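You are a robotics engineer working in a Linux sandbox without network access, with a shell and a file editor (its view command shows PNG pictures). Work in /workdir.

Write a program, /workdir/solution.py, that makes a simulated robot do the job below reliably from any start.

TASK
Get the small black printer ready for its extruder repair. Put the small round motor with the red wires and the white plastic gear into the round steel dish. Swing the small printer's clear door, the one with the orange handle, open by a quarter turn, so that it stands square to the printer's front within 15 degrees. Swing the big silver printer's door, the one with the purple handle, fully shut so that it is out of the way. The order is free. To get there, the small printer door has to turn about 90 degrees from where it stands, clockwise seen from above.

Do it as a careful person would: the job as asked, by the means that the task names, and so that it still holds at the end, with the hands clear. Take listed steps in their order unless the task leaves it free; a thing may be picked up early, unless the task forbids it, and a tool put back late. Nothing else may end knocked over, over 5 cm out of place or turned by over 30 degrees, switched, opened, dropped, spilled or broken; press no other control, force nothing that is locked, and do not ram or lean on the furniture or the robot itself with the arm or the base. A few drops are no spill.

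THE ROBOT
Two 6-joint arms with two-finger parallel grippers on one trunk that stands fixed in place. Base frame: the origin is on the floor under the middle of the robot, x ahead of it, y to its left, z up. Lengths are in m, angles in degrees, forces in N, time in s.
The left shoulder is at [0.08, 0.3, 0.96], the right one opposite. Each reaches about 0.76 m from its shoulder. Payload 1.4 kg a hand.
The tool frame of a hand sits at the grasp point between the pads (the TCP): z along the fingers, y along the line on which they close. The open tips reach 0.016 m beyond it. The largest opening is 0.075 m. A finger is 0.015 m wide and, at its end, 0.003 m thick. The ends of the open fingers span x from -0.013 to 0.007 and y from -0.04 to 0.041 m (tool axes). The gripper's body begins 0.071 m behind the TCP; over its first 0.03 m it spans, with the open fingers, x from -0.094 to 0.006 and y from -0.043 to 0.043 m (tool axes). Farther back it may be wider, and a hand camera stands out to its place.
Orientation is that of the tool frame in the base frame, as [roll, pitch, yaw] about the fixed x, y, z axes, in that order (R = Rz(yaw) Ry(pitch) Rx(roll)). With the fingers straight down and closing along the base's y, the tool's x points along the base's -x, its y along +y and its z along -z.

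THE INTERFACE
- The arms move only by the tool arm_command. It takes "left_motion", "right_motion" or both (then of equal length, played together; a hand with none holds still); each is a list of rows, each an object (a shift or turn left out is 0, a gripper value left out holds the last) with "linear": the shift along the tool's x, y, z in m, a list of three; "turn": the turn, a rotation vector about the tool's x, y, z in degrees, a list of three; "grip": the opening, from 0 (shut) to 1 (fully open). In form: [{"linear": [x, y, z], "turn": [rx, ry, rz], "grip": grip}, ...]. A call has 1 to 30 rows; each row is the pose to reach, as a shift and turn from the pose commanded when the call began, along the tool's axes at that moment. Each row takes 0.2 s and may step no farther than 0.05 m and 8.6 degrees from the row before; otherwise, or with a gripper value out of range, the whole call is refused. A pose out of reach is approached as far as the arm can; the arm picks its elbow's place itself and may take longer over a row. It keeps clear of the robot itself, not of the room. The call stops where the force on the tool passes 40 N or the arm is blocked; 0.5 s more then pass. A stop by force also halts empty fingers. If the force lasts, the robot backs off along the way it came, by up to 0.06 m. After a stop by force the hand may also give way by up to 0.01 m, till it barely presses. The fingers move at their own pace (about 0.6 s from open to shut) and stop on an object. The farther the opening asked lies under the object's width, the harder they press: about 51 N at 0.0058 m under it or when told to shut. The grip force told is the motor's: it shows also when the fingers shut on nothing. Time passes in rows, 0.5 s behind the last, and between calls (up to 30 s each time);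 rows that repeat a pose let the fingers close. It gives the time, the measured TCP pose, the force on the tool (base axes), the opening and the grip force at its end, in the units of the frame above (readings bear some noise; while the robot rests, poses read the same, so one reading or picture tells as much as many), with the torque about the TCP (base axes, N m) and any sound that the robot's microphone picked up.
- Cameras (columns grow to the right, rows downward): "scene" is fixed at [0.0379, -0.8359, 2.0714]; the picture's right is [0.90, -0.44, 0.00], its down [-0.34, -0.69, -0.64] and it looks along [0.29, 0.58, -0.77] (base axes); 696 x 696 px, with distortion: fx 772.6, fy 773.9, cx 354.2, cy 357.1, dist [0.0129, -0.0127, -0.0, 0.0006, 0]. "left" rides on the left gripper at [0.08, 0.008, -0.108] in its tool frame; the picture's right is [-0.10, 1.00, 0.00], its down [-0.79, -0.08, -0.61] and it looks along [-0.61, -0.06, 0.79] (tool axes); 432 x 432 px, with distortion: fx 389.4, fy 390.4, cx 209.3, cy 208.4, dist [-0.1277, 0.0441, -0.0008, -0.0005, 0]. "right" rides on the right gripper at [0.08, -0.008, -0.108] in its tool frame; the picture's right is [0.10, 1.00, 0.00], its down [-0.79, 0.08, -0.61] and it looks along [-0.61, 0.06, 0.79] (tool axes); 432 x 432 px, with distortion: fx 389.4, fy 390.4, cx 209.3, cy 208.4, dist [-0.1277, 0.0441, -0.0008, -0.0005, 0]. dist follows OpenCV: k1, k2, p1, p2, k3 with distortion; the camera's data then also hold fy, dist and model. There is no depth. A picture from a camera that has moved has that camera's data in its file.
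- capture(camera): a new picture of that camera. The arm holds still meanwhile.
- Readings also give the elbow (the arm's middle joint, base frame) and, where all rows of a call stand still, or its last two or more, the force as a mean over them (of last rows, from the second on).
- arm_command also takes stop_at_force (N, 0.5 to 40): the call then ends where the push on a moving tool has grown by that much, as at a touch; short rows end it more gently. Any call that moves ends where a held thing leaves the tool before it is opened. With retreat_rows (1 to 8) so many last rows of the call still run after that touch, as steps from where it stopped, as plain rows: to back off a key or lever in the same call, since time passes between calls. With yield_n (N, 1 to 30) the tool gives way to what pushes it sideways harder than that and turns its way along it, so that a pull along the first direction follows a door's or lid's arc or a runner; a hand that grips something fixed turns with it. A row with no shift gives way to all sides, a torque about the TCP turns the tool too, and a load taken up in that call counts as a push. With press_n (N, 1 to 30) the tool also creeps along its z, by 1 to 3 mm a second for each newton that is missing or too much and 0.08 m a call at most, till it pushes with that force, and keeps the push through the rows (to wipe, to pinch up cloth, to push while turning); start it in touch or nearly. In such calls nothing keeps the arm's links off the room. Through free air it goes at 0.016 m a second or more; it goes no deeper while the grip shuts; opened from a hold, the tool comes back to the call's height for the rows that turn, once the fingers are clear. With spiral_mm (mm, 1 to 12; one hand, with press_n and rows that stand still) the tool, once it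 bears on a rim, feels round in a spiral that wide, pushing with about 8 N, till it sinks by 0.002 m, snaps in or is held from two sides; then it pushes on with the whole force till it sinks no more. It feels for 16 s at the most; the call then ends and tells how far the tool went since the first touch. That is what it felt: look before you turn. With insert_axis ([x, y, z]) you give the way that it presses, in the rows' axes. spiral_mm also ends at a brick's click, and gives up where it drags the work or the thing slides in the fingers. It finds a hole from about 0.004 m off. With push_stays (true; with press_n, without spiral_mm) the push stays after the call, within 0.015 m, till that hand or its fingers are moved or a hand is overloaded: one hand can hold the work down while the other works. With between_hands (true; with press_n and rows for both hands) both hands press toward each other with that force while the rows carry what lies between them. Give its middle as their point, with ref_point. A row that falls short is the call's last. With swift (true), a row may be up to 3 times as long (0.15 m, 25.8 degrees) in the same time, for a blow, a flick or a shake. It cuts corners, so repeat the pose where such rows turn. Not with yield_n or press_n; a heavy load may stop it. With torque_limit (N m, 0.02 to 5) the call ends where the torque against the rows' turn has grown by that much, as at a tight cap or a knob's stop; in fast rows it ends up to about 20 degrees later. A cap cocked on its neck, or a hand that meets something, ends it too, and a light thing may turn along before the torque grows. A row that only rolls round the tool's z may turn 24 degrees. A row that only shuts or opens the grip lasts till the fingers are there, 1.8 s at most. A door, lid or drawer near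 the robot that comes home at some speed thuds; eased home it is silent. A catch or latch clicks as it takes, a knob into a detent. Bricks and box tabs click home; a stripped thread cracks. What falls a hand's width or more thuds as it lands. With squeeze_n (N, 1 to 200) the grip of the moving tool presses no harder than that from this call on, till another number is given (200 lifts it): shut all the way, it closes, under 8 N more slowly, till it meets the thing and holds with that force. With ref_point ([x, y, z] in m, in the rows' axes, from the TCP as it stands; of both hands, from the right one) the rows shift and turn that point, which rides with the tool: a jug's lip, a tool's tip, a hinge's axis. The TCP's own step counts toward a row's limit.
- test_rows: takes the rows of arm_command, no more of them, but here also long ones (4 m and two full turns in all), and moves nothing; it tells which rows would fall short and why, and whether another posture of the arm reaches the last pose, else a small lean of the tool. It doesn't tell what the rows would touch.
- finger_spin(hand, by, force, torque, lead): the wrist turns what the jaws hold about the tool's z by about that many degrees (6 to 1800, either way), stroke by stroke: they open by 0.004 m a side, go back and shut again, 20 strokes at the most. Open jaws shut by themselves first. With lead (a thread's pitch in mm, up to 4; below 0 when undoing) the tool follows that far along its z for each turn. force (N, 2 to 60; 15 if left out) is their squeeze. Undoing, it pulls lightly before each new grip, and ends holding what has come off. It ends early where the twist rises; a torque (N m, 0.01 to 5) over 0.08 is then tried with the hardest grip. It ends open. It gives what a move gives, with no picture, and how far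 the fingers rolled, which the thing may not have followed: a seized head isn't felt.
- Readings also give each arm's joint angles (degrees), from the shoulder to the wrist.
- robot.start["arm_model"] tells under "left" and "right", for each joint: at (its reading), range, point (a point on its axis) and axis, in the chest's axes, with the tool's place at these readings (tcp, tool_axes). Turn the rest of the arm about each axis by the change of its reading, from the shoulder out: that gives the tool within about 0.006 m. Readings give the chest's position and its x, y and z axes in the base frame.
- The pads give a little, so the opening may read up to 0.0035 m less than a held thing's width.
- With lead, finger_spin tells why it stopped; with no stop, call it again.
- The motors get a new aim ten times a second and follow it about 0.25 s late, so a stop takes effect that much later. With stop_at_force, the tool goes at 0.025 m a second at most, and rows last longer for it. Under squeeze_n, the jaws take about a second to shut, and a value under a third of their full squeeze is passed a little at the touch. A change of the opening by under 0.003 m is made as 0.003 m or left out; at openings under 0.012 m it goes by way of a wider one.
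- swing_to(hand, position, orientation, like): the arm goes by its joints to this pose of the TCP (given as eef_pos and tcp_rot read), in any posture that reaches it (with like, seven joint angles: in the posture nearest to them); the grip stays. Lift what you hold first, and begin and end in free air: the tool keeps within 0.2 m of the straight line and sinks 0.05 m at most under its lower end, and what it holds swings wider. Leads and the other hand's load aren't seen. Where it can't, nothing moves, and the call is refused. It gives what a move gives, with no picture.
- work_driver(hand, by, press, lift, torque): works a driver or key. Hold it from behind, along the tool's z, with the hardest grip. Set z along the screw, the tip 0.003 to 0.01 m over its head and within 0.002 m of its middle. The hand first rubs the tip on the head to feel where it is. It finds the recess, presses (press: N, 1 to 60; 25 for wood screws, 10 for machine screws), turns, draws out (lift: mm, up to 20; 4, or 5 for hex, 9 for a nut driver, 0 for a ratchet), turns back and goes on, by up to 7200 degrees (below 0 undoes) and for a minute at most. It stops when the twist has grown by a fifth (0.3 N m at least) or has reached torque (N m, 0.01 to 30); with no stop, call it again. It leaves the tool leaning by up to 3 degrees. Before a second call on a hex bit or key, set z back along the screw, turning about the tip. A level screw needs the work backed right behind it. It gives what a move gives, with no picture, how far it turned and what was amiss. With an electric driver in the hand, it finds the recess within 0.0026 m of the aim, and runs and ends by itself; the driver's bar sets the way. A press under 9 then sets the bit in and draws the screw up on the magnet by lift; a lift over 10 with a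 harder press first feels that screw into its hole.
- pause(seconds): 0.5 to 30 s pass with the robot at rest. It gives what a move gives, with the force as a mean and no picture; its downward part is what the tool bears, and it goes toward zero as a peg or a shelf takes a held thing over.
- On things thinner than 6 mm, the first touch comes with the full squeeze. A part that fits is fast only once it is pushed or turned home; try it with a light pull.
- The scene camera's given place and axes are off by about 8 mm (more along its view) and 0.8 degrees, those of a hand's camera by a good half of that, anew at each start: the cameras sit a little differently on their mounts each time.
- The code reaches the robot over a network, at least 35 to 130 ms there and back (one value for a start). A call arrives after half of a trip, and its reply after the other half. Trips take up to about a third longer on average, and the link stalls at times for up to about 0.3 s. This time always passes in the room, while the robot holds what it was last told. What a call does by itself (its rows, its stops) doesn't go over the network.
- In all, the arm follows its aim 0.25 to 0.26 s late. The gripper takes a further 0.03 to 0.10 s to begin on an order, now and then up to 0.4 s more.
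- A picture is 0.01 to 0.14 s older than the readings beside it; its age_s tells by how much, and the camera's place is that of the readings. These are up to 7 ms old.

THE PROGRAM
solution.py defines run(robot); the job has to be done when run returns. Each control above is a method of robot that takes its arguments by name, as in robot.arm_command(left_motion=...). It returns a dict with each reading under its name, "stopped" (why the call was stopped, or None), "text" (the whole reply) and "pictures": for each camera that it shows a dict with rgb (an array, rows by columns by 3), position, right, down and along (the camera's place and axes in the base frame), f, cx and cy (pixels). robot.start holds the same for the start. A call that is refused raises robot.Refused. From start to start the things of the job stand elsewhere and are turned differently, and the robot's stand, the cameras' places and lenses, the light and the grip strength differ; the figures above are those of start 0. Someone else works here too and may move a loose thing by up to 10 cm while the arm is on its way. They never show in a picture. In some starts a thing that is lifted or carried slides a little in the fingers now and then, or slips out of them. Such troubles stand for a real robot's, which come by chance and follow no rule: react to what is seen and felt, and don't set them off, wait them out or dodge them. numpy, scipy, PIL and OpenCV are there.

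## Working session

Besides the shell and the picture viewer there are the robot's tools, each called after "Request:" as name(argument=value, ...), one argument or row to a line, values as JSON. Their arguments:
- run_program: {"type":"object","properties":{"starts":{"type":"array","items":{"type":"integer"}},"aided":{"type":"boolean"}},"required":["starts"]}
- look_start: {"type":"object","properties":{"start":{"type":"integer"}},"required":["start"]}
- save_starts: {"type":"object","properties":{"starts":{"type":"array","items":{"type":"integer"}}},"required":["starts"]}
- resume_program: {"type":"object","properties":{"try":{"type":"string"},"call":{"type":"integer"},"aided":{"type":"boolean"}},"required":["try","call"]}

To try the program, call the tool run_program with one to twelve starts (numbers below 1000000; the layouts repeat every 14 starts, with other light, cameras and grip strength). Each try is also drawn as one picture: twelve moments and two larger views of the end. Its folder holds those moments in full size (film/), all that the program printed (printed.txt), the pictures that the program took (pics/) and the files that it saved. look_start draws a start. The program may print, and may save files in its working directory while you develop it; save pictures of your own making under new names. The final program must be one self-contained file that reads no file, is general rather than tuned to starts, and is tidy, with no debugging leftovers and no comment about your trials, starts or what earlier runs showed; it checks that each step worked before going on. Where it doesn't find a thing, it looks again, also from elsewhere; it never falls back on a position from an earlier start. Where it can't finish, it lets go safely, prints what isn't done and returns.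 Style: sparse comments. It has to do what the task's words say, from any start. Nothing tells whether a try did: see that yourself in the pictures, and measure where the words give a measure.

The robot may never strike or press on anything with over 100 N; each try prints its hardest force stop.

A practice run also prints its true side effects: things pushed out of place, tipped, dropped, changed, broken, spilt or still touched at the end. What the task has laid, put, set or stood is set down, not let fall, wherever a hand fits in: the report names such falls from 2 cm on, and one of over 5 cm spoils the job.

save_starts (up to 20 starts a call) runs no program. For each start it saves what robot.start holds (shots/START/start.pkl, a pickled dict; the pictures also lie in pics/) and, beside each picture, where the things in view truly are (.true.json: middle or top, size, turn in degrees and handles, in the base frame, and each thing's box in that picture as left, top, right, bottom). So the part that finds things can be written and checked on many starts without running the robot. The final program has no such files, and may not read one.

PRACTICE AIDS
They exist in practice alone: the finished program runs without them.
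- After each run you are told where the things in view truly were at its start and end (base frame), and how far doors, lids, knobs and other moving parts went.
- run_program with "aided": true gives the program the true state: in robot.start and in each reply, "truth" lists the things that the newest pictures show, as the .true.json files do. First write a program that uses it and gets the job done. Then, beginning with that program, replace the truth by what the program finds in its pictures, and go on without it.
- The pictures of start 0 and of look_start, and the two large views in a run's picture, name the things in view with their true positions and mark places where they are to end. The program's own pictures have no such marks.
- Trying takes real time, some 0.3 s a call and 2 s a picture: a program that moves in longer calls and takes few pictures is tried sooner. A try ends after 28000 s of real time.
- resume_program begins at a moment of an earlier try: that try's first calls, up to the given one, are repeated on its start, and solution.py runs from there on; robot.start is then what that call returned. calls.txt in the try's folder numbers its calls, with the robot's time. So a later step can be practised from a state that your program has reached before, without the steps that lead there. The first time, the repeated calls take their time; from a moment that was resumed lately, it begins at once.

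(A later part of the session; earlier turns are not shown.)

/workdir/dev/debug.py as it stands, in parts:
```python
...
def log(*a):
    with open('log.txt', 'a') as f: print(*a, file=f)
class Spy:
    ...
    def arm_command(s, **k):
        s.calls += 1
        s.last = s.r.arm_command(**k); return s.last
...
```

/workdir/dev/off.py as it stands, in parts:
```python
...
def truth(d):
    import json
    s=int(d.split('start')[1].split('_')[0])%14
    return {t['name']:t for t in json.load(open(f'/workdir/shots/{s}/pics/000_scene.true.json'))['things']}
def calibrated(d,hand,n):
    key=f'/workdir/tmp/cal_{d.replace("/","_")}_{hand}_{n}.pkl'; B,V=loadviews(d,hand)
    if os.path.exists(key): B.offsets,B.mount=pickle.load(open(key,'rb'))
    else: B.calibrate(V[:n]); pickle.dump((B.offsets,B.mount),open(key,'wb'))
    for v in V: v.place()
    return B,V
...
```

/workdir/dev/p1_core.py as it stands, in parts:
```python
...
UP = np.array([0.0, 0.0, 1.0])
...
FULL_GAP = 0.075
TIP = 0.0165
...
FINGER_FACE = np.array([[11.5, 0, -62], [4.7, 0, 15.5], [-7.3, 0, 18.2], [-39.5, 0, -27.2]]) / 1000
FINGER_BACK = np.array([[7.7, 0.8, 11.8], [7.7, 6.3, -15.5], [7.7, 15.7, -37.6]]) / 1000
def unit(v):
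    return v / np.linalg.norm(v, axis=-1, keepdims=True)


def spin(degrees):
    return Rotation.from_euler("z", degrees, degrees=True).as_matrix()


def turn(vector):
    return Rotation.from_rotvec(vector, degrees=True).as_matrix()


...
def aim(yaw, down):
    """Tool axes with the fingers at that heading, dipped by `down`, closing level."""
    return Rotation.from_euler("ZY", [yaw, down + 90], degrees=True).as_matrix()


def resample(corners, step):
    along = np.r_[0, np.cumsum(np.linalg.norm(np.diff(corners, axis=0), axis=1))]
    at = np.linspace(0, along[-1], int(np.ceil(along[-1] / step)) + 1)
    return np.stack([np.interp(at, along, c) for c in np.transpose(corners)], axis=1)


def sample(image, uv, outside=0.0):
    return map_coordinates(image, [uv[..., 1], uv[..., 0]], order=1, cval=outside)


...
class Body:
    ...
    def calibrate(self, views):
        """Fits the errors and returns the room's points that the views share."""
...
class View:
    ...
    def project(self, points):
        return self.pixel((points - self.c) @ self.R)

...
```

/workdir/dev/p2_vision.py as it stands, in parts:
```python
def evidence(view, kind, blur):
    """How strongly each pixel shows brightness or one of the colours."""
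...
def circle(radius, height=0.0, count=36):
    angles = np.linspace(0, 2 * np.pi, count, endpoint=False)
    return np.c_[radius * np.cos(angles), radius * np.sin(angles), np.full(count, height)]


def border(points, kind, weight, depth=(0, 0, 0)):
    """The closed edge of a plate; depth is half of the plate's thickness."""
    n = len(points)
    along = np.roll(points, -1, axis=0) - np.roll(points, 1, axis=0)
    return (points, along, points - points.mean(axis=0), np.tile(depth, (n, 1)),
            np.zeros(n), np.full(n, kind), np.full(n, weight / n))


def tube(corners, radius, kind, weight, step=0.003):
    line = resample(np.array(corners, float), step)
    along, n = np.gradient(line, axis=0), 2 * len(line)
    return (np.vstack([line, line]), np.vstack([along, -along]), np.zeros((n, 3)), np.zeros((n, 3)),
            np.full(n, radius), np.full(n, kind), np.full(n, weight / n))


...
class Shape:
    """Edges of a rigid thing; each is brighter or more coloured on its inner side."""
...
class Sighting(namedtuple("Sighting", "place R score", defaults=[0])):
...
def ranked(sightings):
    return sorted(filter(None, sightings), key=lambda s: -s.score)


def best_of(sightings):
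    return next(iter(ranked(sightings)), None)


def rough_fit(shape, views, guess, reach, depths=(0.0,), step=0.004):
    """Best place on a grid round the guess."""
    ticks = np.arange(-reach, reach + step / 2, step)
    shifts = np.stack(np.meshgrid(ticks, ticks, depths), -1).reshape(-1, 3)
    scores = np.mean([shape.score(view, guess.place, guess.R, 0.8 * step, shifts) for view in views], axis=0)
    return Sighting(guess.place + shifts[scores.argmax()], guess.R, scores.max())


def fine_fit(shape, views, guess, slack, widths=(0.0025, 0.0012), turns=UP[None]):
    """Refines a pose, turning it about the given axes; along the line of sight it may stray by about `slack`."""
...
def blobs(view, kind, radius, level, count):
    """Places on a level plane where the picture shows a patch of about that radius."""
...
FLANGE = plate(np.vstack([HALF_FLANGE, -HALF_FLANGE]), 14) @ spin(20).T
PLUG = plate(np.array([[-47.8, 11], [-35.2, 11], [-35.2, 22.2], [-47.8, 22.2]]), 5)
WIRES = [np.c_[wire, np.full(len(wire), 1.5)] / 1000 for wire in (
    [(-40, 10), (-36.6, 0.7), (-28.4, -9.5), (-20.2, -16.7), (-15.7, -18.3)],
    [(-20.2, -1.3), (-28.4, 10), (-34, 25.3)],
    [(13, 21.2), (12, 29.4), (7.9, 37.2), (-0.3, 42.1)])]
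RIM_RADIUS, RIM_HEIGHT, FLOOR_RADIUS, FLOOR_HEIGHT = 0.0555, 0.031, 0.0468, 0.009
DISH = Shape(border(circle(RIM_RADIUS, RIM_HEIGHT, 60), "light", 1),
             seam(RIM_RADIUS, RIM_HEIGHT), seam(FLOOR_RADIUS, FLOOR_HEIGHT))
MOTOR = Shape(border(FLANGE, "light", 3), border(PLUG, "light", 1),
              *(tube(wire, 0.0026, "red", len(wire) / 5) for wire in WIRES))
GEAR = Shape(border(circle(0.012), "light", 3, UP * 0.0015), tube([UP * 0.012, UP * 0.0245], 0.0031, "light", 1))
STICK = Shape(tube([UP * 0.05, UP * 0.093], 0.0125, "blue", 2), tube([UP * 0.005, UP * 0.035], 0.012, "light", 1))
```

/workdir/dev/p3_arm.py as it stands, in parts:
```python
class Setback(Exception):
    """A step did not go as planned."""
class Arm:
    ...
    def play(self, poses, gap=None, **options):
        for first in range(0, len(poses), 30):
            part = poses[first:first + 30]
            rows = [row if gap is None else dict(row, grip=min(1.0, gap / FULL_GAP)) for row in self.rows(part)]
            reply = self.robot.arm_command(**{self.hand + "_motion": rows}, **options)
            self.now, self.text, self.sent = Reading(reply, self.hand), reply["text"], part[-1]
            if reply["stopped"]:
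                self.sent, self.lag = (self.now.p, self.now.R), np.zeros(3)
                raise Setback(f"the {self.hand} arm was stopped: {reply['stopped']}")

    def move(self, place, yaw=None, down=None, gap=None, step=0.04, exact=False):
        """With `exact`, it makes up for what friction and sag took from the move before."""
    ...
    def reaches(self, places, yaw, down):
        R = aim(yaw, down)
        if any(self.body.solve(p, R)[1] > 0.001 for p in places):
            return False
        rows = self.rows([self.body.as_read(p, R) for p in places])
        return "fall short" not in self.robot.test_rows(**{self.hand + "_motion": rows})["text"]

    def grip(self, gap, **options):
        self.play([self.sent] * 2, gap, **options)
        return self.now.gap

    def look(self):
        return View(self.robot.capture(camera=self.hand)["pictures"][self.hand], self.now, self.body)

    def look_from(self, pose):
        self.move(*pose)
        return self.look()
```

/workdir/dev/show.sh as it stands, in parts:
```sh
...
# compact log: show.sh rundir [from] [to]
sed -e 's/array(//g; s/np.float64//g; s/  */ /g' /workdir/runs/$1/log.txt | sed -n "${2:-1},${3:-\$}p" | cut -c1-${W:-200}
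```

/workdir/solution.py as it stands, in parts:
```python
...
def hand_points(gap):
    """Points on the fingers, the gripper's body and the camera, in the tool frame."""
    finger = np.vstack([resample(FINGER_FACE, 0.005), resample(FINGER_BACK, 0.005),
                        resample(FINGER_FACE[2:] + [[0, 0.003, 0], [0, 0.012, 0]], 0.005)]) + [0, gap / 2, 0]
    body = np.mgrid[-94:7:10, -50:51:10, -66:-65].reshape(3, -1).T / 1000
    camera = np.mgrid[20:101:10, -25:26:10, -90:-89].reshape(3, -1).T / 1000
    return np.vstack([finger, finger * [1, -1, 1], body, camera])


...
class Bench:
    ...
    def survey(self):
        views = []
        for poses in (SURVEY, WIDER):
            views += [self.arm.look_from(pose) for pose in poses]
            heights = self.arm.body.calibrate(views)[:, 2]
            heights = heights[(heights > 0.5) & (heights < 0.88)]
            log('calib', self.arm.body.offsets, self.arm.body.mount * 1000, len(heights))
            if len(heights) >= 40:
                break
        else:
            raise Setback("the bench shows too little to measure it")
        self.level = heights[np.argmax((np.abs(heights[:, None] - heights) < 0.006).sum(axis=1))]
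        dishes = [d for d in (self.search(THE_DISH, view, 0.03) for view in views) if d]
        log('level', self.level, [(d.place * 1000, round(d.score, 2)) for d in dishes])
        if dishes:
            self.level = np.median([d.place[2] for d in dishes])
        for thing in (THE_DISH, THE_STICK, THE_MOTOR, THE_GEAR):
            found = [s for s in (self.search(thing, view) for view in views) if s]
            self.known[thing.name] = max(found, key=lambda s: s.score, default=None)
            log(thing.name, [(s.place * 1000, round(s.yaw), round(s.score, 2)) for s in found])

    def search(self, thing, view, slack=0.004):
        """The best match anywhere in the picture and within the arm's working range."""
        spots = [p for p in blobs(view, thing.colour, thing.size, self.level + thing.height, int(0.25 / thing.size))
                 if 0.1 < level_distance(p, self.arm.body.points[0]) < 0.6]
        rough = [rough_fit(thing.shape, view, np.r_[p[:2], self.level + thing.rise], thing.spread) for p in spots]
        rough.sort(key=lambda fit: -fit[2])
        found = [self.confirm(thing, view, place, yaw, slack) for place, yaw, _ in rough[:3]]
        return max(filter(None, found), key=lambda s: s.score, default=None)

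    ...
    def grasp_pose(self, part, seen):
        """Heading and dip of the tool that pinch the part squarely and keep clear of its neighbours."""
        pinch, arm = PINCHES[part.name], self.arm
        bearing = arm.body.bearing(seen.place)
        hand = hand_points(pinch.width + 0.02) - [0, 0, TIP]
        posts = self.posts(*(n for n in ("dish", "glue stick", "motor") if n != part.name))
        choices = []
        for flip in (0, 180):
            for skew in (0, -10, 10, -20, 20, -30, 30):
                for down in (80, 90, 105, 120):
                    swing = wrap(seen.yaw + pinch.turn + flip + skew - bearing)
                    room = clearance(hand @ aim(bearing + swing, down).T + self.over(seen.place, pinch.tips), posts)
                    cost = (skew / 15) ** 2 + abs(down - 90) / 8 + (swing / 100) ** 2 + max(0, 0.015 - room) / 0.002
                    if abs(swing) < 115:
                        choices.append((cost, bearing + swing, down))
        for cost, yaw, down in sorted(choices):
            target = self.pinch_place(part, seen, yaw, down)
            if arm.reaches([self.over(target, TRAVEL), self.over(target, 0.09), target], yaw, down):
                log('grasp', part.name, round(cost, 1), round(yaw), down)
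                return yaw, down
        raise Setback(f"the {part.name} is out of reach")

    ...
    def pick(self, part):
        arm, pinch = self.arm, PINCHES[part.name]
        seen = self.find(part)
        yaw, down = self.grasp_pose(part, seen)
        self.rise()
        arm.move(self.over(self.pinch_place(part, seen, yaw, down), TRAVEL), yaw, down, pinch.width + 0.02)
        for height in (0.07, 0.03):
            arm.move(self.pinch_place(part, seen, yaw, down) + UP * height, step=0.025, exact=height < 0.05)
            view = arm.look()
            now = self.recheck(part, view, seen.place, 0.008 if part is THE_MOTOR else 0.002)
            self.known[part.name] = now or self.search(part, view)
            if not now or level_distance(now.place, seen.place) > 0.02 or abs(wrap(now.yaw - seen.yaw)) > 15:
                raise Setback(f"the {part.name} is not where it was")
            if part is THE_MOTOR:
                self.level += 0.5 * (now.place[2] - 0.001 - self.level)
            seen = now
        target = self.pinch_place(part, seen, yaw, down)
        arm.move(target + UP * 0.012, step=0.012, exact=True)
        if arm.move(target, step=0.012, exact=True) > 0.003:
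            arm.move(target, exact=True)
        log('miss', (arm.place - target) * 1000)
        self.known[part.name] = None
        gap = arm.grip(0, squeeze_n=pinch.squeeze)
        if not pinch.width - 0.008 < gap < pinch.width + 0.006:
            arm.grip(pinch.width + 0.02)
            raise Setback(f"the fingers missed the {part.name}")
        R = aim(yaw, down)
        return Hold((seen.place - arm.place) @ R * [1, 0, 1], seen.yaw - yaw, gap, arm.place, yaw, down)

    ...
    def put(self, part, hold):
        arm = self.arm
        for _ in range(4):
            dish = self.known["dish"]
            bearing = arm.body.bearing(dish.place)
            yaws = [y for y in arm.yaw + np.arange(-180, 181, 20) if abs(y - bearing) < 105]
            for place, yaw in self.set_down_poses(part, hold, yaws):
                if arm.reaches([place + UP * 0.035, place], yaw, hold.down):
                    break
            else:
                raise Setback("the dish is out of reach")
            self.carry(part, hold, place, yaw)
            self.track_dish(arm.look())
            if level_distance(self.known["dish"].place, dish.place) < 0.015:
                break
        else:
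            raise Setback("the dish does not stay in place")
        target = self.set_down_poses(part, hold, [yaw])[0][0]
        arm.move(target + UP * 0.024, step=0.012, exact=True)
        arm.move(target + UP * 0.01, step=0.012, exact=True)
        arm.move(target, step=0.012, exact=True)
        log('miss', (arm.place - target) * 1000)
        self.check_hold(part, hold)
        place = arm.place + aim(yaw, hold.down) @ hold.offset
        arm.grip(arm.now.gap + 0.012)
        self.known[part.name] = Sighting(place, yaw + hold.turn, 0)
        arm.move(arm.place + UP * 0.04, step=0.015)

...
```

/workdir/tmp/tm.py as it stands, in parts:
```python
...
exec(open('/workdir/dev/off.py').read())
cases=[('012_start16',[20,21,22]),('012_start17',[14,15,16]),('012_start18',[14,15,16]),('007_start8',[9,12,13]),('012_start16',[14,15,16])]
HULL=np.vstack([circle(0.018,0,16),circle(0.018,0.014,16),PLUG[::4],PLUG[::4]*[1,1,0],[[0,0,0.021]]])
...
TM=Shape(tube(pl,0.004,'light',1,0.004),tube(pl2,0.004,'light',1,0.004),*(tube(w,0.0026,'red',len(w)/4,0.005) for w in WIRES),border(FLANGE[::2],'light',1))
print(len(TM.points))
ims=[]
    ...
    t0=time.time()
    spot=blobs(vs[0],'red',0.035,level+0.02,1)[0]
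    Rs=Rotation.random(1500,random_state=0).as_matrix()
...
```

View /workdir/tmp/a.png

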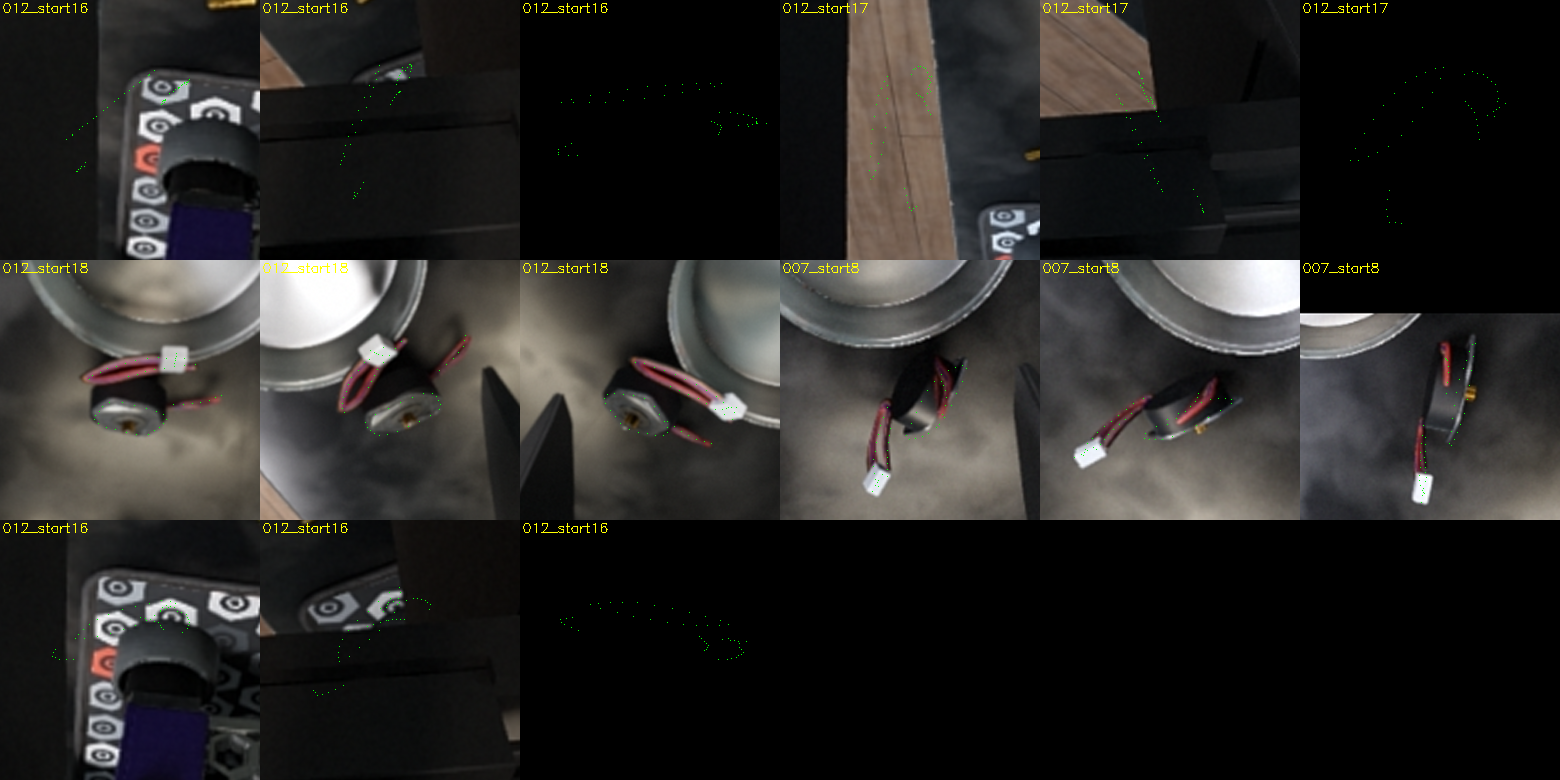

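```bash
cd /workdir; python3 - <<'E'
s=open('tmp/tm.py').read()
s=s.replace("spot=blobs(vs[0],'red',0.035,level+0.02,1)[0]","spot=[p for p in blobs(vs[0],'red',0.035,level+0.02,10) if np.linalg.norm((p-t['centre'])[:2])<0.1][0]")
s=s.replace("print(len(TM.points))","""if len(sys.argv)>1: TM=eval(sys.argv[1])
print(len(TM.points))""")
s=s.replace("('012_start16',[14,15,16])]","('012_start16',[14,15,16]),('007_start8',[10,14,33])]")
open('tmp/tm.py','w').write(s)
E
python3 tmp/tm.py MOTOR > tmp/o1.txt & sleep 5; python3 tmp/tm.py; wait; cat tmp/o1.txt
```

```text
82
012_start16 level 0.7488 spot [367.1 125.1 768.8] truth [0.371, 0.118, 0.774] 35 t 6 8
    0.45 [377.5 118.2 778. ] tilt 35 low 7.8 axis -23
    0.45 [377.5 118.1 777.8] tilt 35 low 7.7 axis -24
    0.45 [377.5 118.1 777.8] tilt 35 low 7.6 axis -24
012_start17 level 0.7634 spot [317.   83.9 783.4] truth [0.337, 0.102, 0.78] 43 t 6 8
    0.46 [333.2  95.8 784.2] tilt 45 low -11.8 axis -28
    0.46 [333.3  95.8 784.2] tilt 45 low -11.7 axis -28
    0.46 [333.3  95.8 784.2] tilt 45 low -11.7 axis -28
012_start18 level 0.7479 spot [393.8 142.3 767.9] truth [0.42, 0.155, 0.775] 37 t 7 8
    0.48 [409.3 152.1 778.6] tilt 38 low 3.2 axis -29
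    0.45 [397.7 143.8 780.4] tilt 63 low 11.3 axis -11
    0.45 [398.5 142.2 778.9] tilt 63 low 9.4 axis -11
007_start8 level 0.7498 spot [391.9 172.9 769.8] truth [0.405, 0.187, 0.781] 90 t 5 8
    0.4 [399.5 179.5 782.4] tilt 91 low -0.1 axis 15
    0.4 [399.5 179.6 782.6] tilt 91 low 0.1 axis 15
    0.4 [399.5 179.5 782.5] tilt 91 low -0.0 axis 15
012_start16 level 0.7488 spot [405.4 104.8 768.8] truth [0.396, 0.109, 0.76] 0 t 5 8
    0.61 [401.3 110.3 765. ] tilt 5 low 2.3 axis 88
    0.61 [401.3 110.3 764.9] tilt 5 low 2.1 axis 87
    0.61 [401.4 110.2 764.8] tilt 5 low 2.0 axis 85
007_start8 level 0.7498 spot [396.5 155.2 769.8] truth [0.405, 0.187, 0.781] 90 t 5 8
    0.4 [397.5 182.4 783.4] tilt 91 low -0.1 axis 13
    0.4 [397.4 182.4 783.7] tilt 91 low 0.2 axis 13
    0.4 [397.5 182.4 783.6] tilt 91 low 0.0 axis 13
128
012_start16 level 0.7488 spot [367.1 125.1 768.8] truth [0.371, 0.118, 0.774] 35 t 9 8
    0.41 [377.8 117.3 775.7] tilt 35 low 6.4 axis -26
    0.41 [377.8 117.3 775.7] tilt 34 low 6.4 axis -26
    0.41 [377.8 117.2 775.7] tilt 34 low 6.3 axis -27
012_start17 level 0.7634 spot [317.   83.9 783.4] truth [0.337, 0.102, 0.78] 43 t 8 8
    0.46 [332.7  96.6 785. ] tilt 43 low -10.3 axis -27
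    0.46 [332.7  96.6 785. ] tilt 43 low -10.4 axis -27
    0.46 [332.7  96.6 785.1] tilt 43 low -10.3 axis -27
012_start18 level 0.7479 spot [393.8 142.3 767.9] truth [0.42, 0.155, 0.775] 37 t 9 7
    0.34 [399.1 157.4 779.2] tilt 136 low 11.0 axis 143
    0.32 [395.1 175.1 791.3] tilt 131 low 27.3 axis 142
    0.32 [394.7 167.6 773.2] tilt 100 low -8.4 axis 156
007_start8 level 0.7498 spot [391.9 172.9 769.8] truth [0.405, 0.187, 0.781] 90 t 8 8
    0.33 [357.4 188.6 776.8] tilt 132 low 14.8 axis 141
    0.32 [357.  188.1 776.4] tilt 132 low 13.1 axis 138
    0.31 [398.3 181.3 785.6] tilt 90 low 3.1 axis 13
012_start16 level 0.7488 spot [405.4 104.8 768.8] truth [0.396, 0.109, 0.76] 0 t 8 9
    0.72 [401.7 109.2 763. ] tilt 2 low 2.4 axis 154
    0.72 [401.7 109.2 762.9] tilt 2 low 2.3 axis 156
    0.72 [401.7 109.2 763. ] tilt 2 low 2.4 axis 155
007_start8 level 0.7498 spot [396.5 155.2 769.8] truth [0.405, 0.187, 0.781] 90 t 8 8
    0.28 [394.2 184.8 786.8] tilt 98 low 7.6 axis 20
    0.27 [394.  184.8 787.8] tilt 98 low 8.8 axis 20
    0.26 [393.8 181.6 794.1] tilt 99 low 20.2 axis 28
```

```bash
cd /workdir; cat > tmp/ms.py <<'E'
import os; os.environ['UPTO']='2'
exec(open('/workdir/dev/off.py').read())
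pl=np.array([[-46,16.6,2.5],[-37,16.6,2.5]])/1000
pl2=np.array([[-41.5,13,2.5],[-41.5,20,2.5]])/1000
def TM(fw): return Shape(tube(pl,0.004,'light',1,0.004),tube(pl2,0.004,'light',1,0.004),*(tube(w,0.0026,'red',len(w)/4,0.005) for w in WIRES),border(FLANGE[::2],'light',fw))
shapes=[MOTOR,TM(1),TM(2)]
dirs=sorted(glob.glob('runs/011*')+glob.glob('runs/012*')+glob.glob('runs/010*'))[int(sys.argv[1])::2]
for d in dirs:
    B,V=calibrated(d,'left',6); T=truth(d)
    V=V[:6]
    t=np.array([v.truth['small round motor']['centre'] for v in V if 'small round motor' in v.truth][0])
    out=[]
    for sh in shapes:
        tr,fa=[],[0]
        for v in V:
            spots=[p for p in blobs(v,'red',0.035,0.75,7) if 0.1<np.linalg.norm((p-B.points[0])[:2])<0.6]
            rough=ranked(best_of(rough_fit(sh,[v],Sighting(p,spin(y)),0.032) for y in range(0,360,15)) for p in spots)
            for s in rough[:3]:
                s=fine_fit(sh,[v],s,0.004)
                (tr if np.linalg.norm((s.place+s.R@[-0.013,0.012,0]-t)[:2])<0.02 else fa).append(s.score)
        out.append('%s f%.2f'%(' '.join('%.2f'%x for x in sorted(tr)[::-1][:3]),max(fa)))
    print(d[5:],' | '.join(out),flush=True)
E
(python3 tmp/ms.py 0 > tmp/o0.txt &  python3 tmp/ms.py 1 > tmp/o1.txt; wait); cat tmp/o0.txt tmp/o1.txt
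```

```text
010_start20  f0.80 |  f0.68 |  f0.71
010_start9 0.72 0.67 0.67 f0.29 | 0.61 0.57 0.54 f0.35 | 0.64 0.61 0.57 f0.32
011_start1 0.76 0.75 0.74 f0.33 | 0.59 0.59 0.56 f0.28 | 0.63 0.62 0.60 f0.29
011_start2 0.73 0.73 0.72 f0.37 | 0.64 0.61 0.60 f0.35 | 0.66 0.63 0.63 f0.32
011_start5 0.76 0.76 0.76 f0.35 | 0.60 0.59 0.56 f0.38 | 0.62 0.62 0.61 f0.35
011_start7 0.76 0.74 0.70 f0.32 | 0.60 0.58 0.58 f0.30 | 0.63 0.62 0.61 f0.28
012_start15 0.64 0.58 0.55 f0.32 | 0.45 0.44 0.42 f0.30 | 0.50 0.46 0.46 f0.28
012_start17 0.68 0.68 0.65 f0.33 | 0.55 0.53 0.50 f0.30 | 0.57 0.57 0.53 f0.28
012_start19 0.67 0.64 0.64 f0.37 | 0.52 0.52 0.45 f0.33 | 0.54 0.54 0.51 f0.33
010_start21 0.78 0.78 0.77 f0.38 | 0.65 0.65 0.64 f0.31 | 0.68 0.68 0.68 f0.32
011_start0 0.80 0.77 0.74 f0.35 | 0.71 0.69 0.66 f0.37 | 0.72 0.72 0.67 f0.34
011_start11 0.83 0.78 0.76 f0.37 | 0.71 0.66 0.62 f0.33 | 0.74 0.68 0.67 f0.30
011_start3 0.66 0.65 0.62 f0.34 | 0.55 0.50 0.49 f0.31 | 0.57 0.54 0.53 f0.29
011_start6 0.53 f0.76 |  f0.64 |  f0.67
012_start14 0.75 0.75 0.74 f0.36 | 0.63 0.62 0.57 f0.31 | 0.65 0.65 0.61 f0.36
012_start16 0.75 0.74 0.73 f0.40 | 0.62 0.61 0.60 f0.35 | 0.66 0.64 0.63 f0.31
012_start18 0.75 0.72 0.71 f0.37 | 0.64 0.63 0.60 f0.33 | 0.65 0.65 0.62 f0.35
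```

```bash
cd /workdir; grep -v '^   \[' runs/011_start6/log.txt | sed -e 's/array(//g; s/np.float64//g; s/  */ /g' | cut -c1-330 | head -30; grep calib runs/010_start20/log.txt
```

```text
calib [ 0. 0. 0.3 2.9 -2. 1.8] [-1.3 1.4 -0.1] 77
level 0.7468934256745534 [([300.4, 256.1, 756.1]), (0.54)), ([299.1, 256.6, 757.3]), (0.53)), ([299.7, 251.7, 756.3]), (0.69)), ([301.6, 251.5, 753.7]), (0.64)), ([302.8, 249.9, 750.6]), (0.48))]
dish [([300.4, 256.1, 756.1]), 3, (0.54)), ([299.3, 256.6, 756.9]), 4, (0.52)), ([299.8, 251.7, 756.2]), -5, (0.68)), ([301.6, 251.6, 753.8]), 3, (0.64)), ([301.5, 248.3, 756.3]), 4, (0.5))]
glue stick [([397.7, 490.1, 757. ]), 3, (0.71))]
motor [([412.8, 204.2, 760.2]), 120, (0.59)), ([414.3, 197.1, 758.6]), 119, (0.64)), ([415.6, 197.1, 756.8]), 120, (0.66)), ([416.4, 193.7, 759.6]), 119, (0.74)), ([417.7, 196.7, 759.2]), 119, (0.79))]
gear [([349.1, 420.9, 768.3]), 13, (0.81)), ([348.4, 415.6, 767.5]), 12, (0.81))]
TRUTH {'motor': ([0.433, 0.189, 0.76], 118.0, 0), ' dish': ([0.317, 0.26, 0.766], 39.0, 0), ' gear': ([0.378, 0.431, 0.757], 13.0, 22)}
grasp motor 0.1 -41 90
recheck motor ([420.5, 198.8, 757.4]), 120, (0.75))
recheck motor None
SETBACK the motor is not where it was
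grasp motor 0.1 -46 90
recheck motor ([438.3, 265.4, 757.1]), 115, (0.77))
recheck motor ([438.6, 266.4, 754.4]), 116, (0.69))
miss [-0.5 0.2 0. ]
spots [(9, -106), (10, -86), (9, -66), (10, -46), (10, -26), (9, -6), (9, 14), (9, 34), (8, 54), (8, 74)]
recheck dish ([302.7, 252.6, 752.4]), 4, (0.45))
spots [(10, -46)]
miss [-1.1 -0.2 0.5]
PUT motor
TRUTH {'motor': ([0.313, 0.254, 0.771], 113.0, 0), ' dish': ([0.317, 0.26, 0.766], 39.0, 0), ' gear': ([0.378, 0.431, 0.757], 13.0, 22)}
grasp gear 3.9 -7 90
recheck gear ([353.2, 423.5, 766.3]), 12, (0.82))
recheck gear ([352. , 424.1, 765.8]), 12, (0.8))
miss [ 0.9 -0.7 -0.9]
spots [(4, -107), (3, -87), (2, -67), (2, -47), (1, -27), (1, -7), (-1, 13), (1, 33), (1, 53), (2, 73), (1, 93)]
recheck dish ([302.5, 252. , 752. ]), 5, (0.59))
spots [(6, -107)]
miss [-1. 0.3 2. ]
PUT gear
calib [-0.   0.2  0.5  2.3 -2.3  1.5] [-5.3  1.   5.8]
calib [-0.   0.2  0.3 -1.3  1.7 -0.6] [-2.4 -5.5  1.5] 231
```

```bash
cd /workdir; cat >> dev/p2_vision.py <<'E'
# For parts in any attitude and on any ground, edges count that don't depend on how the steel shines.
FALLEN_MOTOR = Shape(border(FLANGE[::2], "light", 1),
                     tube([[-0.046, 0.0166, 0.0025], [-0.037, 0.0166, 0.0025]], 0.004, "light", 1, 0.004),
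                     tube([[-0.0415, 0.013, 0.0025], [-0.0415, 0.02, 0.0025]], 0.004, "light", 1, 0.004),
                     *(tube(wire, 0.0026, "red", len(wire) / 4, 0.005) for wire in WIRES))
FALLEN_GEAR = Shape(border(circle(0.012), "light", 3, UP * 0.0015), tube([UP * 0.012, UP * 0.0245], 0.0031, "light", 1))
E
python3 - <<'E'
s=open('/workdir/dev/p3_arm.py').read()
s=s.replace('''            reply = self.robot.arm_command(**{self.hand + "_motion": rows}, **options)
''','''            try:
                reply = self.robot.arm_command(**{self.hand + "_motion": rows}, **options)
            except self.robot.Refused as refusal:
                raise Setback(f"a move of the {self.hand} arm was refused: {refusal}")
''')
open('/workdir/dev/p3_arm.py','w').write(s)
E
cat > dev/p4_bench.py <<'E'


# A thing shows as a patch of some colour, radius and height, with its origin within `spread` of it.
# `lumps` are balls that fill it; it lies on its `hull`, in one of the attitudes `rests`.
Thing = namedtuple("Thing", "name shape sure patch spread lumps hull rests", defaults=[np.zeros((1, 3)), [np.eye(3)]])
# A held part's hull and outline in the tool frame, the fingers' gap, and the tool's pose where it took the part.
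Hold = namedtuple("Hold", "part hull outline gap origin")

HEADINGS = [spin(yaw) for yaw in range(0, 360, 15)]
THE_DISH = Thing("dish", DISH, 0.36, ("light", 0.055, 0.02), 0.04, [])
THE_STICK = Thing("glue stick", STICK, 0.55, ("blue", 0.016, 0.075), 0.028, [(UP * 0.084, 0.014)])
THE_MOTOR = Thing("motor", MOTOR, 0.42, ("red", 0.035, 0), 0.032,
                  [(UP * 0.002, 0.0185), ((0.017, 0.006, 0.011), 0.006), ((-0.017, -0.006, 0.011), 0.006),
                   ((-0.0415, 0.0165, 0.01), 0.008)],
                  np.vstack([circle(0.018), circle(0.018, 0.014), PLUG, PLUG * [1, 1, 0], UP * 0.021]), HEADINGS)
THE_GEAR = Thing("gear", GEAR, 0.7, ("light", 0.012, 0.01), 0.016, [(UP * 0, 0.012), (UP * 0.02, 0.006)],
                 np.vstack([circle(0.012, -0.0015), circle(0.012, 0.0015), circle(0.0025, 0.0245, 8)]),
                 [R @ turn([0, 112, 0]) for R in HEADINGS])
THINGS = THE_DISH, THE_STICK, THE_MOTOR, THE_GEAR
ATTITUDES = Rotation.random(3000, random_state=0).as_matrix()
FALLEN = {"motor": THE_MOTOR._replace(shape=FALLEN_MOTOR, sure=0.37, spread=0.024, rests=ATTITUDES),
          "gear": THE_GEAR._replace(shape=FALLEN_GEAR, sure=0.45, rests=ATTITUDES[:200])}
SQUEEZE = {"motor": 30, "gear": 15}
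# Directions in each part that the fingers should close across, longer where it matters more.
ACROSS = {"motor": np.array([10 * UP, 4 * spin(20)[:, 0]]), "gear": np.array([4.3 * UP])}
SURVEY = [((0.26, 0.42, 0.98), 30, 100), ((0.26, 0.38, 0.98), -20, 100), ((0.26, 0.30, 0.98), 40, 100),
          ((0.30, 0.22, 0.94), -40, 90), ((0.38, 0.14, 0.98), -5, 90), ((0.38, 0.18, 0.94), -60, 90)]
WIDER = [((0.34, 0.10, 0.94), -35, 90), ((0.36, 0.30, 0.98), 0, 90), ((0.26, 0.26, 0.94), 30, 110),
         ((0.26, 0.38, 0.98), 60, 100), ((0.26, 0.46, 0.94), 0, 110), ((0.36, 0.42, 0.96), 20, 90)]
TRAVEL = 0.15
IN_DISH = 0.012


def hand_points(gap):
    """Points on the fingers, the gripper's body and the camera, in the tool frame."""
    finger = np.vstack([resample(FINGER_FACE, 0.005), resample(FINGER_BACK, 0.005),
                        resample(FINGER_FACE[2:] + [[0, 0.003, 0], [0, 0.012, 0]], 0.005)]) + [0, gap / 2, 0]
    body = np.mgrid[-94:7:10, -50:51:10, -66:-65].reshape(3, -1).T / 1000
    camera = np.mgrid[20:101:10, -25:26:10, -90:-89].reshape(3, -1).T / 1000
    return np.vstack([finger, finger * [1, -1, 1], body, camera])


def level_distance(a, b):
    return np.linalg.norm((a - b)[..., :2], axis=-1)


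def has_tumbled(thing, seen):
    return abs(np.arccos(np.clip(seen.R[2, 2], -1, 1)) - np.arccos(thing.rests[0][2, 2])) > 0.2


def pinch_point(part, seen):
    """Where to pinch a part, and its width there."""
    if part is THE_MOTOR:
        return seen.place + 0.007 * seen.R[:, 2], 0.0365
    return (seen.place + 0.016 * seen.R[:, 2], 0.007) if seen.R[2, 2] > 0.9 else (seen.place, 0.024)


class Bench:
    """Keeps track of the loose things on the bench."""

    def __init__(self, arm):
        self.arm, self.level = arm, None
        self.known, self.left_at = {}, {}

    def survey(self):
        views = []
        for poses in (SURVEY, WIDER):
            views += [self.arm.look_from(pose) for pose in poses]
            heights = self.arm.body.calibrate(views)[:, 2]
            heights = heights[(heights > 0.5) & (heights < 0.88)]
            log('calib', self.arm.body.offsets, self.arm.body.mount * 1000, len(heights))
            if len(heights) >= 40:
                break
        else:
            raise Setback("the bench shows too little to measure it")
        self.level = heights[np.argmax((np.abs(heights[:, None] - heights) < 0.006).sum(axis=1))]
        dishes = ranked(self.search(THE_DISH, view, 0.03) for view in views)
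        log('level', self.level, dishes)
        if dishes:
            self.level = np.median([dish.place[2] for dish in dishes])
        for thing in THINGS:
            self.known[thing.name] = best_of(self.search(thing, view) for view in views)
            log(thing.name, self.known[thing.name])

    def over(self, place, height):
        return np.r_[place[:2], self.level + height]

    def in_dish(self, place):
        dish = self.known.get("dish")
        return bool(dish) and level_distance(place, dish.place) < FLOOR_RADIUS

    def ground(self, thing, place):
        return self.level + IN_DISH * (thing.name in FALLEN and self.in_dish(place))

    def lying(self, thing, spot, R):
        return Sighting(np.r_[spot[:2], self.ground(thing, spot) - (thing.hull @ R[2]).min()], R)

    def patches(self, thing, view):
        colour, radius, height = thing.patch
        return [p for p in blobs(view, colour, radius, self.level + height, int(0.25 / radius))
                if 0.1 < level_distance(p, self.arm.body.points[0]) < 0.6]

    def sift(self, thing, view, spot, reach, depths=(0.0,)):
        return best_of(rough_fit(thing.shape, [view], self.lying(thing, spot, R), reach, depths) for R in thing.rests)

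    def confirm(self, thing, view, guess, slack):
        seen = fine_fit(thing.shape, [view], guess, slack)
        if thing.name == "gear" and unit(seen.place - view.c) @ seen.R[:, 2] > 0.2:
            back = np.vstack([circle(r, count=10) for r in (0.002, 0.005, 0.008)]) @ seen.R.T + seen.place
            shades = sample(evidence(view, "light", 0.5), view.project(back))
            if shades.min() < 0.78 * shades.max():
                return None
        return seen if seen.score > thing.sure else None

    def search(self, thing, view, slack=0.004):
        """The best match anywhere in the picture and within the arm's working range."""
        rough = ranked(self.sift(thing, view, spot, thing.spread) for spot in self.patches(thing, view))
        return best_of(self.confirm(thing, view, guess, slack) for guess in rough[:3])

    def recheck(self, thing, view, before, slack, reach=0.024):
        """The best match near an earlier sighting."""
        depths = np.linspace(-slack, slack, 5) if thing is THE_DISH else (0.0,)
        if has_tumbled(thing, before):
            thing = FALLEN[thing.name]._replace(rests=[before.R])
        thing = thing._replace(sure=thing.sure - 0.1)
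        seen = self.confirm(thing, view, self.sift(thing, view, before.place, reach, depths), slack)
        log('recheck', thing.name, seen)
        return seen

    def rise(self):
        if self.arm.place[2] < self.level + TRAVEL - 0.02:
            self.arm.move(self.over(self.arm.place, TRAVEL))

    def look_at(self, spot):
        """Pictures of a spot from up to three sides."""
        self.rise()
        poses = []
        for swing in (0, -45, 45, -20, 20):
            yaw = self.arm.body.bearing(spot) + swing
            ways = [(self.over(spot, TRAVEL) - spin(yaw) @ [back, 0, 0], yaw, down)
                    for back, down in ((0.03, 90), (-0.03, 110), (0.1, 80))]
            poses += [next((way for way in ways if self.arm.reaches([way[0]], *way[1:])), None)]
            if sum(map(bool, poses)) == 3:
                break
        return [self.arm.look_from(pose) for pose in sorted(filter(None, poses), key=lambda pose: pose[1])]

    def study(self, part, spot):
        """Finds a part near a spot, however it has landed there."""
        views = self.look_at(spot)
        if not views:
            return None
        dish = self.known["dish"]
        seen = dish and best_of(self.recheck(THE_DISH, view, dish, 0.008) for view in views)
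        if seen or self.in_dish(spot):
            self.place_dish(seen)
        thing = FALLEN[part.name]
        spots = [p for p in self.patches(thing, views[len(views) // 2]) if level_distance(p, spot) < 0.12][:2]
        if seen and part is THE_GEAR:
            spots += list(seen.place + np.vstack([circle(0.028, count=6), UP]))
        middle = thing.shape.points[thing.shape.kinds[thing.patch[0]]].mean(axis=0)
        step = thing.patch[1] / 4.4 if part is THE_MOTOR else 0.004
        for rests, sure in ((part.rests, thing.sure + 0.12), (thing.rests, thing.sure)):
            fits = ranked(rough_fit(thing.shape, views, self.lying(thing, p - R @ middle, R), thing.spread, step=step)
                          for p in spots for R in rests)
            count = min(60, len(fits) // 8)
            for width in (0.6 * step, 0.0025, 0.0012):
                fits = ranked(fine_fit(thing.shape, views, s, 0.02, [width], np.eye(3)) for s in fits[:count])
                count = count // 4 + 1
            log('study', part.name, len(rests), fits[:2])
            if fits and fits[0].score > sure:
                return fits[0]

    def place_dish(self, seen):
        """What lies in the dish goes along with it."""
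        for name in FALLEN:
            part = self.known[name]
            if part and self.in_dish(part.place):
                shift = seen.place - self.known["dish"].place if seen else UP
                self.known[name] = part._replace(place=part.place + shift) if np.linalg.norm(shift) < 0.015 else None
                self.left_at[name] = None
        self.known["dish"] = seen

    def look_round(self, thing):
        self.rise()
        here = self.arm.place
        for pose in sorted(SURVEY + WIDER, key=lambda p: level_distance(p[0] + spin(p[1]) @ [0.08, 0, 0], here)):
            seen = self.search(thing, self.arm.look_from(pose))
            log('look round', thing.name, seen)
            if seen:
                return seen

    def find(self, thing):
        """Where the thing is known to be; else it is sought where it was left, then all round, then in the dish."""
        name, seen = thing.name, self.known.get(thing.name)
        if not seen and name in self.left_at:
            spot = self.left_at.pop(name)
            seen = self.study(thing, self.find(THE_DISH).place if spot is None else spot)
        seen = seen or self.look_round(thing)
        if not seen and name in FALLEN:
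            seen = self.study(thing, self.find(THE_DISH).place)
        if not seen:
            raise Setback(f"the {name} is not to be seen")
        self.known[name] = seen
        return seen

    def room(self, points, part, inside=False):
        """By how much points that come down from above miss all but the part, on their side of the dish's wall."""
        gaps = [np.ones(points.shape[:-1])]
        for thing in THINGS:
            seen = self.known[thing.name]
            if seen and thing is not part:
                for centre, radius in thing.lumps:
                    centre = seen.place + seen.R @ centre
                    gaps.append(np.maximum(level_distance(points, centre), points[..., 2] - centre[2]) - radius)
        dish = self.known["dish"]
        if dish:
            radius, height = level_distance(points, dish.place), points[..., 2] - dish.place[2]
            wall = np.interp(height, [FLOOR_HEIGHT, RIM_HEIGHT], [FLOOR_RADIUS, RIM_RADIUS - 0.002])
            gaps.append(np.maximum(wall - radius if inside else radius - RIM_RADIUS - 0.002, height - RIM_HEIGHT))
        return np.min(gaps, axis=(0, -1))


class Mover(Bench):
    """Moves the parts into the dish."""

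    hold = None

    def pinch_place(self, part, seen, yaw, down):
        point = pinch_point(part, seen)[0]
        tips = max(self.ground(part, point) + 0.0035, point[2] - 0.009)
        return np.r_[point[:2], tips + 0.006 + 0.002 * (down > 90)] - aim(yaw, down) @ [-0.002, 0, TIP - 0.006]

    def grasp_cost(self, part, seen, yaw, down):
        """Low where the fingers close squarely on the part and keep clear of its neighbours."""
        R, width = aim(yaw, down), pinch_point(part, seen)[1]
        hand = hand_points(width + 0.02) @ R.T + self.pinch_place(part, seen, yaw, down)
        room = self.room(hand, part, self.in_dish(seen.place))
        return ((ACROSS[part.name] @ seen.R.T @ R[:, 1]) ** 2).sum() ** 1.3 + max(0, 0.015 - room) / 0.002

    def grasp_pose(self, part, seen):
        bearing = self.arm.body.bearing(seen.place)
        choices = [(self.grasp_cost(part, seen, bearing + swing, down) + abs(down - 90) / 8 + (swing / 100) ** 2,
                    bearing + swing, down) for swing in range(-110, 111, 5) for down in (80, 90, 105, 120)]
        for cost, yaw, down in sorted(choices)[:120]:
            target = self.pinch_place(part, seen, yaw, down)
            if self.arm.reaches([self.over(target, TRAVEL), self.over(target, 0.09), target], yaw, down):
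                log('grasp', part.name, round(cost, 1), round(yaw), down)
                return yaw, down
        raise Setback(f"the {part.name} is out of reach")

    def pick(self, part):
        arm, seen = self.arm, self.find(part)
        yaw, down = self.grasp_pose(part, seen)
        width, cost = pinch_point(part, seen)[1], self.grasp_cost(part, seen, yaw, down)
        self.rise()
        self.known[part.name], self.left_at[part.name] = None, seen.place
        arm.move(self.over(self.pinch_place(part, seen, yaw, down), TRAVEL), yaw, down, max(width, 0.02) + 0.02)
        for height in (0.07, 0.03):
            arm.move(self.pinch_place(part, seen, yaw, down) + UP * height, step=0.025, exact=height < 0.05)
            view = arm.look()
            now = self.recheck(part, view, seen, 0.008 if part is THE_MOTOR else 0.002)
            if not now or level_distance(now.place, seen.place) > 0.02 or (
                    self.grasp_cost(part, now, yaw, down) > cost + 4):
                self.known[part.name] = now or self.search(part, view)
                raise Setback(f"the {part.name} is not where it was")
            if part is THE_MOTOR:
                self.level += 0.5 * (now.place[2] - 0.001 - self.lying(part, now.place, now.R).place[2])
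            seen = now
        target = self.pinch_place(part, seen, yaw, down)
        arm.move(target + UP * 0.012, gap=width + 0.02, step=0.012, exact=True)
        if arm.move(target, step=0.012, exact=True) > 0.003:
            arm.move(target, exact=True)
        log('miss', (arm.place - target) * 1000)
        gap = arm.grip(0, squeeze_n=SQUEEZE[part.name])
        if not 0.6 * width < gap < 1.3 * width:
            arm.grip(width + 0.02)
            raise Setback(f"the fingers missed the {part.name}")
        R = aim(yaw, down)
        centred = seen.place - R[:, 1] * ((pinch_point(part, seen)[0] - arm.place) @ R[:, 1])
        hull, outline = ((points @ seen.R.T + centred - arm.place) @ R for points in (part.hull, part.shape.points))
        self.hold = Hold(part, hull, np.vstack([hull, outline]), gap, (arm.place, yaw, down))

    def set_down_poses(self, attitudes):
        """Tool poses that lay the held part on the dish's floor, the roomiest and flattest first."""
        hold, motor = self.hold, self.known["motor"]
        spots = np.mgrid[-36:37:3, -36:37:3, 0:1].reshape(3, -1).T / 1000 + self.known["dish"].place + UP * IN_DISH
        wires = np.vstack(WIRES) @ motor.R.T + motor.place if motor else np.full((1, 3), np.inf)
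        hand = hand_points(hold.gap + 0.012)
        choices = []
        for yaw, down in attitudes:
            R = aim(yaw, down)
            height = -min((hold.hull @ R[2]).min(), (hand @ R[2]).min())
            places = spots + UP * height
            outline = hold.outline @ R.T + places[:, None]
            merit = self.room(np.hstack([outline, hand @ R.T + places[:, None]]), hold.part, True)
            merit += 0.3 * np.minimum(level_distance(outline[:, ::4, None], wires).min(axis=(1, 2)), 0.006)
            merit -= 0.00002 * abs(yaw - self.arm.yaw) + height + (hold.hull @ R[2]).mean()
            choices.append((merit.max(), (places[merit.argmax()], yaw, down)))
        log('spots', [(round(c[0] * 1000), round(c[1][1]), c[1][2]) for c in choices])
        return [pose for _, pose in sorted(choices, key=lambda choice: -choice[0])]

    def carry(self, place, yaw, down):
        """Takes the held part to above a pose, as low as the things on the way allow."""
        arm, points = self.arm, np.vstack([self.hold.hull, hand_points(self.hold.gap)])
        way = np.linspace([*arm.place[:2], self.level, arm.yaw, arm.down], [*place[:2], self.level, yaw, down], 12)
        swept = np.vstack([points @ aim(*pose[3:]).T + pose[:3] for pose in way])
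        height = RIM_HEIGHT + 0.011 + self.level - swept[:, 2].min()
        while height < TRAVEL and self.room(swept + UP * height, self.hold.part) < 0.007:
            height += 0.015
        if arm.place[2] < self.level + height - 0.008:
            arm.move(self.over(arm.place, height), step=0.015)
            if arm.place[2] < self.level + height - 0.003:
                arm.move(self.over(arm.place, height), exact=True)
            self.check_hold()
        arm.move(self.over(place, height), yaw, down, step=0.025, exact=True)
        self.check_hold()

    def check_hold(self):
        if self.arm.now.gap < 0.002:
            raise Setback(f"the {self.hold.part.name} slipped out")

    def lower(self, place):
        for height in (0.024, 0.01, 0):
            self.arm.move(place + UP * height, step=0.012, exact=True)
        log('miss', (self.arm.place - place) * 1000)
        self.check_hold()
        self.let_go()

    def let_go(self):
        name, self.hold = self.hold.part.name, None
        self.left_at[name] = self.arm.place
        self.arm.grip(self.arm.now.gap + 0.012)
        self.arm.move(self.arm.place + UP * 0.04, step=0.015)
        self.rise()
        self.arm.grip(FULL_GAP)

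    def put(self):
        arm, hold = self.arm, self.hold
        for part in (THE_MOTOR, THE_GEAR):
            if part is not hold.part and not self.known[part.name] and self.left_at.get(part.name, 0) is None:
                self.find(part)
        dish = self.find(THE_DISH)
        bearing, down = arm.body.bearing(dish.place), hold.origin[2]
        attitudes = [(yaw, dip) for yaw in arm.yaw + np.arange(-180, 181, 20) if abs(yaw - bearing) < 105
                     for dip in (down - 30, down - 15, down, down + 15, down + 30) if 75 <= dip <= 120]
        for place, yaw, down in self.set_down_poses(attitudes):
            if arm.reaches([place + UP * 0.035, place], yaw, down):
                break
        else:
            raise Setback("the dish is out of reach")
        self.carry(place, yaw, down)
        view = arm.look()
        seen = self.recheck(THE_DISH, view, dish, 0.008) or self.recheck(THE_DISH, view, dish, 0.004, 0.12)
        self.place_dish(seen)
        if not seen or np.linalg.norm(seen.place - dish.place) >= 0.015:
            raise Setback("the dish is not where it was")
        self.lower(self.set_down_poses([(yaw, down)])[0][0])

    def stow(self, part):
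        """Tells whether the part lies in the dish; if not, moves it there."""
        if self.level is None:
            self.survey()
        if self.hold and self.arm.grip(0) < 0.002:
            self.let_go()
        if not self.hold:
            seen, dish = self.find(part), self.find(THE_DISH)
            if level_distance(part.hull @ seen.R.T + seen.place, dish.place).max() < RIM_RADIUS + 0.002:
                return True
            self.pick(part)
        self.put()

    def put_back(self):
        if self.hold:
            self.carry(*self.hold.origin)
            self.lower(self.hold.origin[0])
E
grep -n "left the tool" -B2 -A3 runs/007_start8/log.txt | cut -c1-300
```

```text
32-   [23] l t37.8 n4 at [418.2  86.9 806.1] lag [ -2.5   1.2 -10.3] [0.5 0.7 0.2] yaw -68 dn 90 F [ 1.3 -1.2 -3. ] gap 34.8 
33-   [24] l t38.6 n1 at [417.3  87.2 814.3] lag [ -3.4   1.5 -12.4] [0.7 1.  0.1] yaw -68 dn 90 F [ 4.6 -3.  -4. ] gap 34.8 
34:   [25] l t41.7 n8 at [320.1 242.4 825.9] lag [-0.3 -3.7 -2.5] [ 0.4  0.5 -0. ] yaw -68 dn 90 F [ 0.2 -0.4  0.6] gap 0.0 stopped in row 8 (left hand): the held thing left the tool; the commanded pose is now the measured one stopped in row 8 (left hand): the held thing left the tool; the commanded
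35:SETBACK the left arm was stopped: stopped in row 8 (left hand): the held thing left the tool; the commanded pose is now the measured one
36-   [26] l t43.1 n2 at [320.2 242.4 825.9] lag [0.1 0.  0. ] [-0.1 -0.   0. ] yaw -68 dn 90 F [ 0.4 -0.2 -0.4] gap 60.3 
37-   [27] l t44.1 n2 at [318.6 243.5 901.5] lag [-1.6  1.  -3.1] [ 0.4  0.8 -0.1] yaw -68 dn 90 F [ 1.2  0.  -3.1] gap 60.3 
38-   [28] l t47.7 n15 at [262.6 260.8 938.1] lag [ 2.7  0.8 -1.8] [ 0.4 -0.3 -0.4] yaw 30 dn 110 F [ 3.6  0.5 -0.3] gap 75.1 
```

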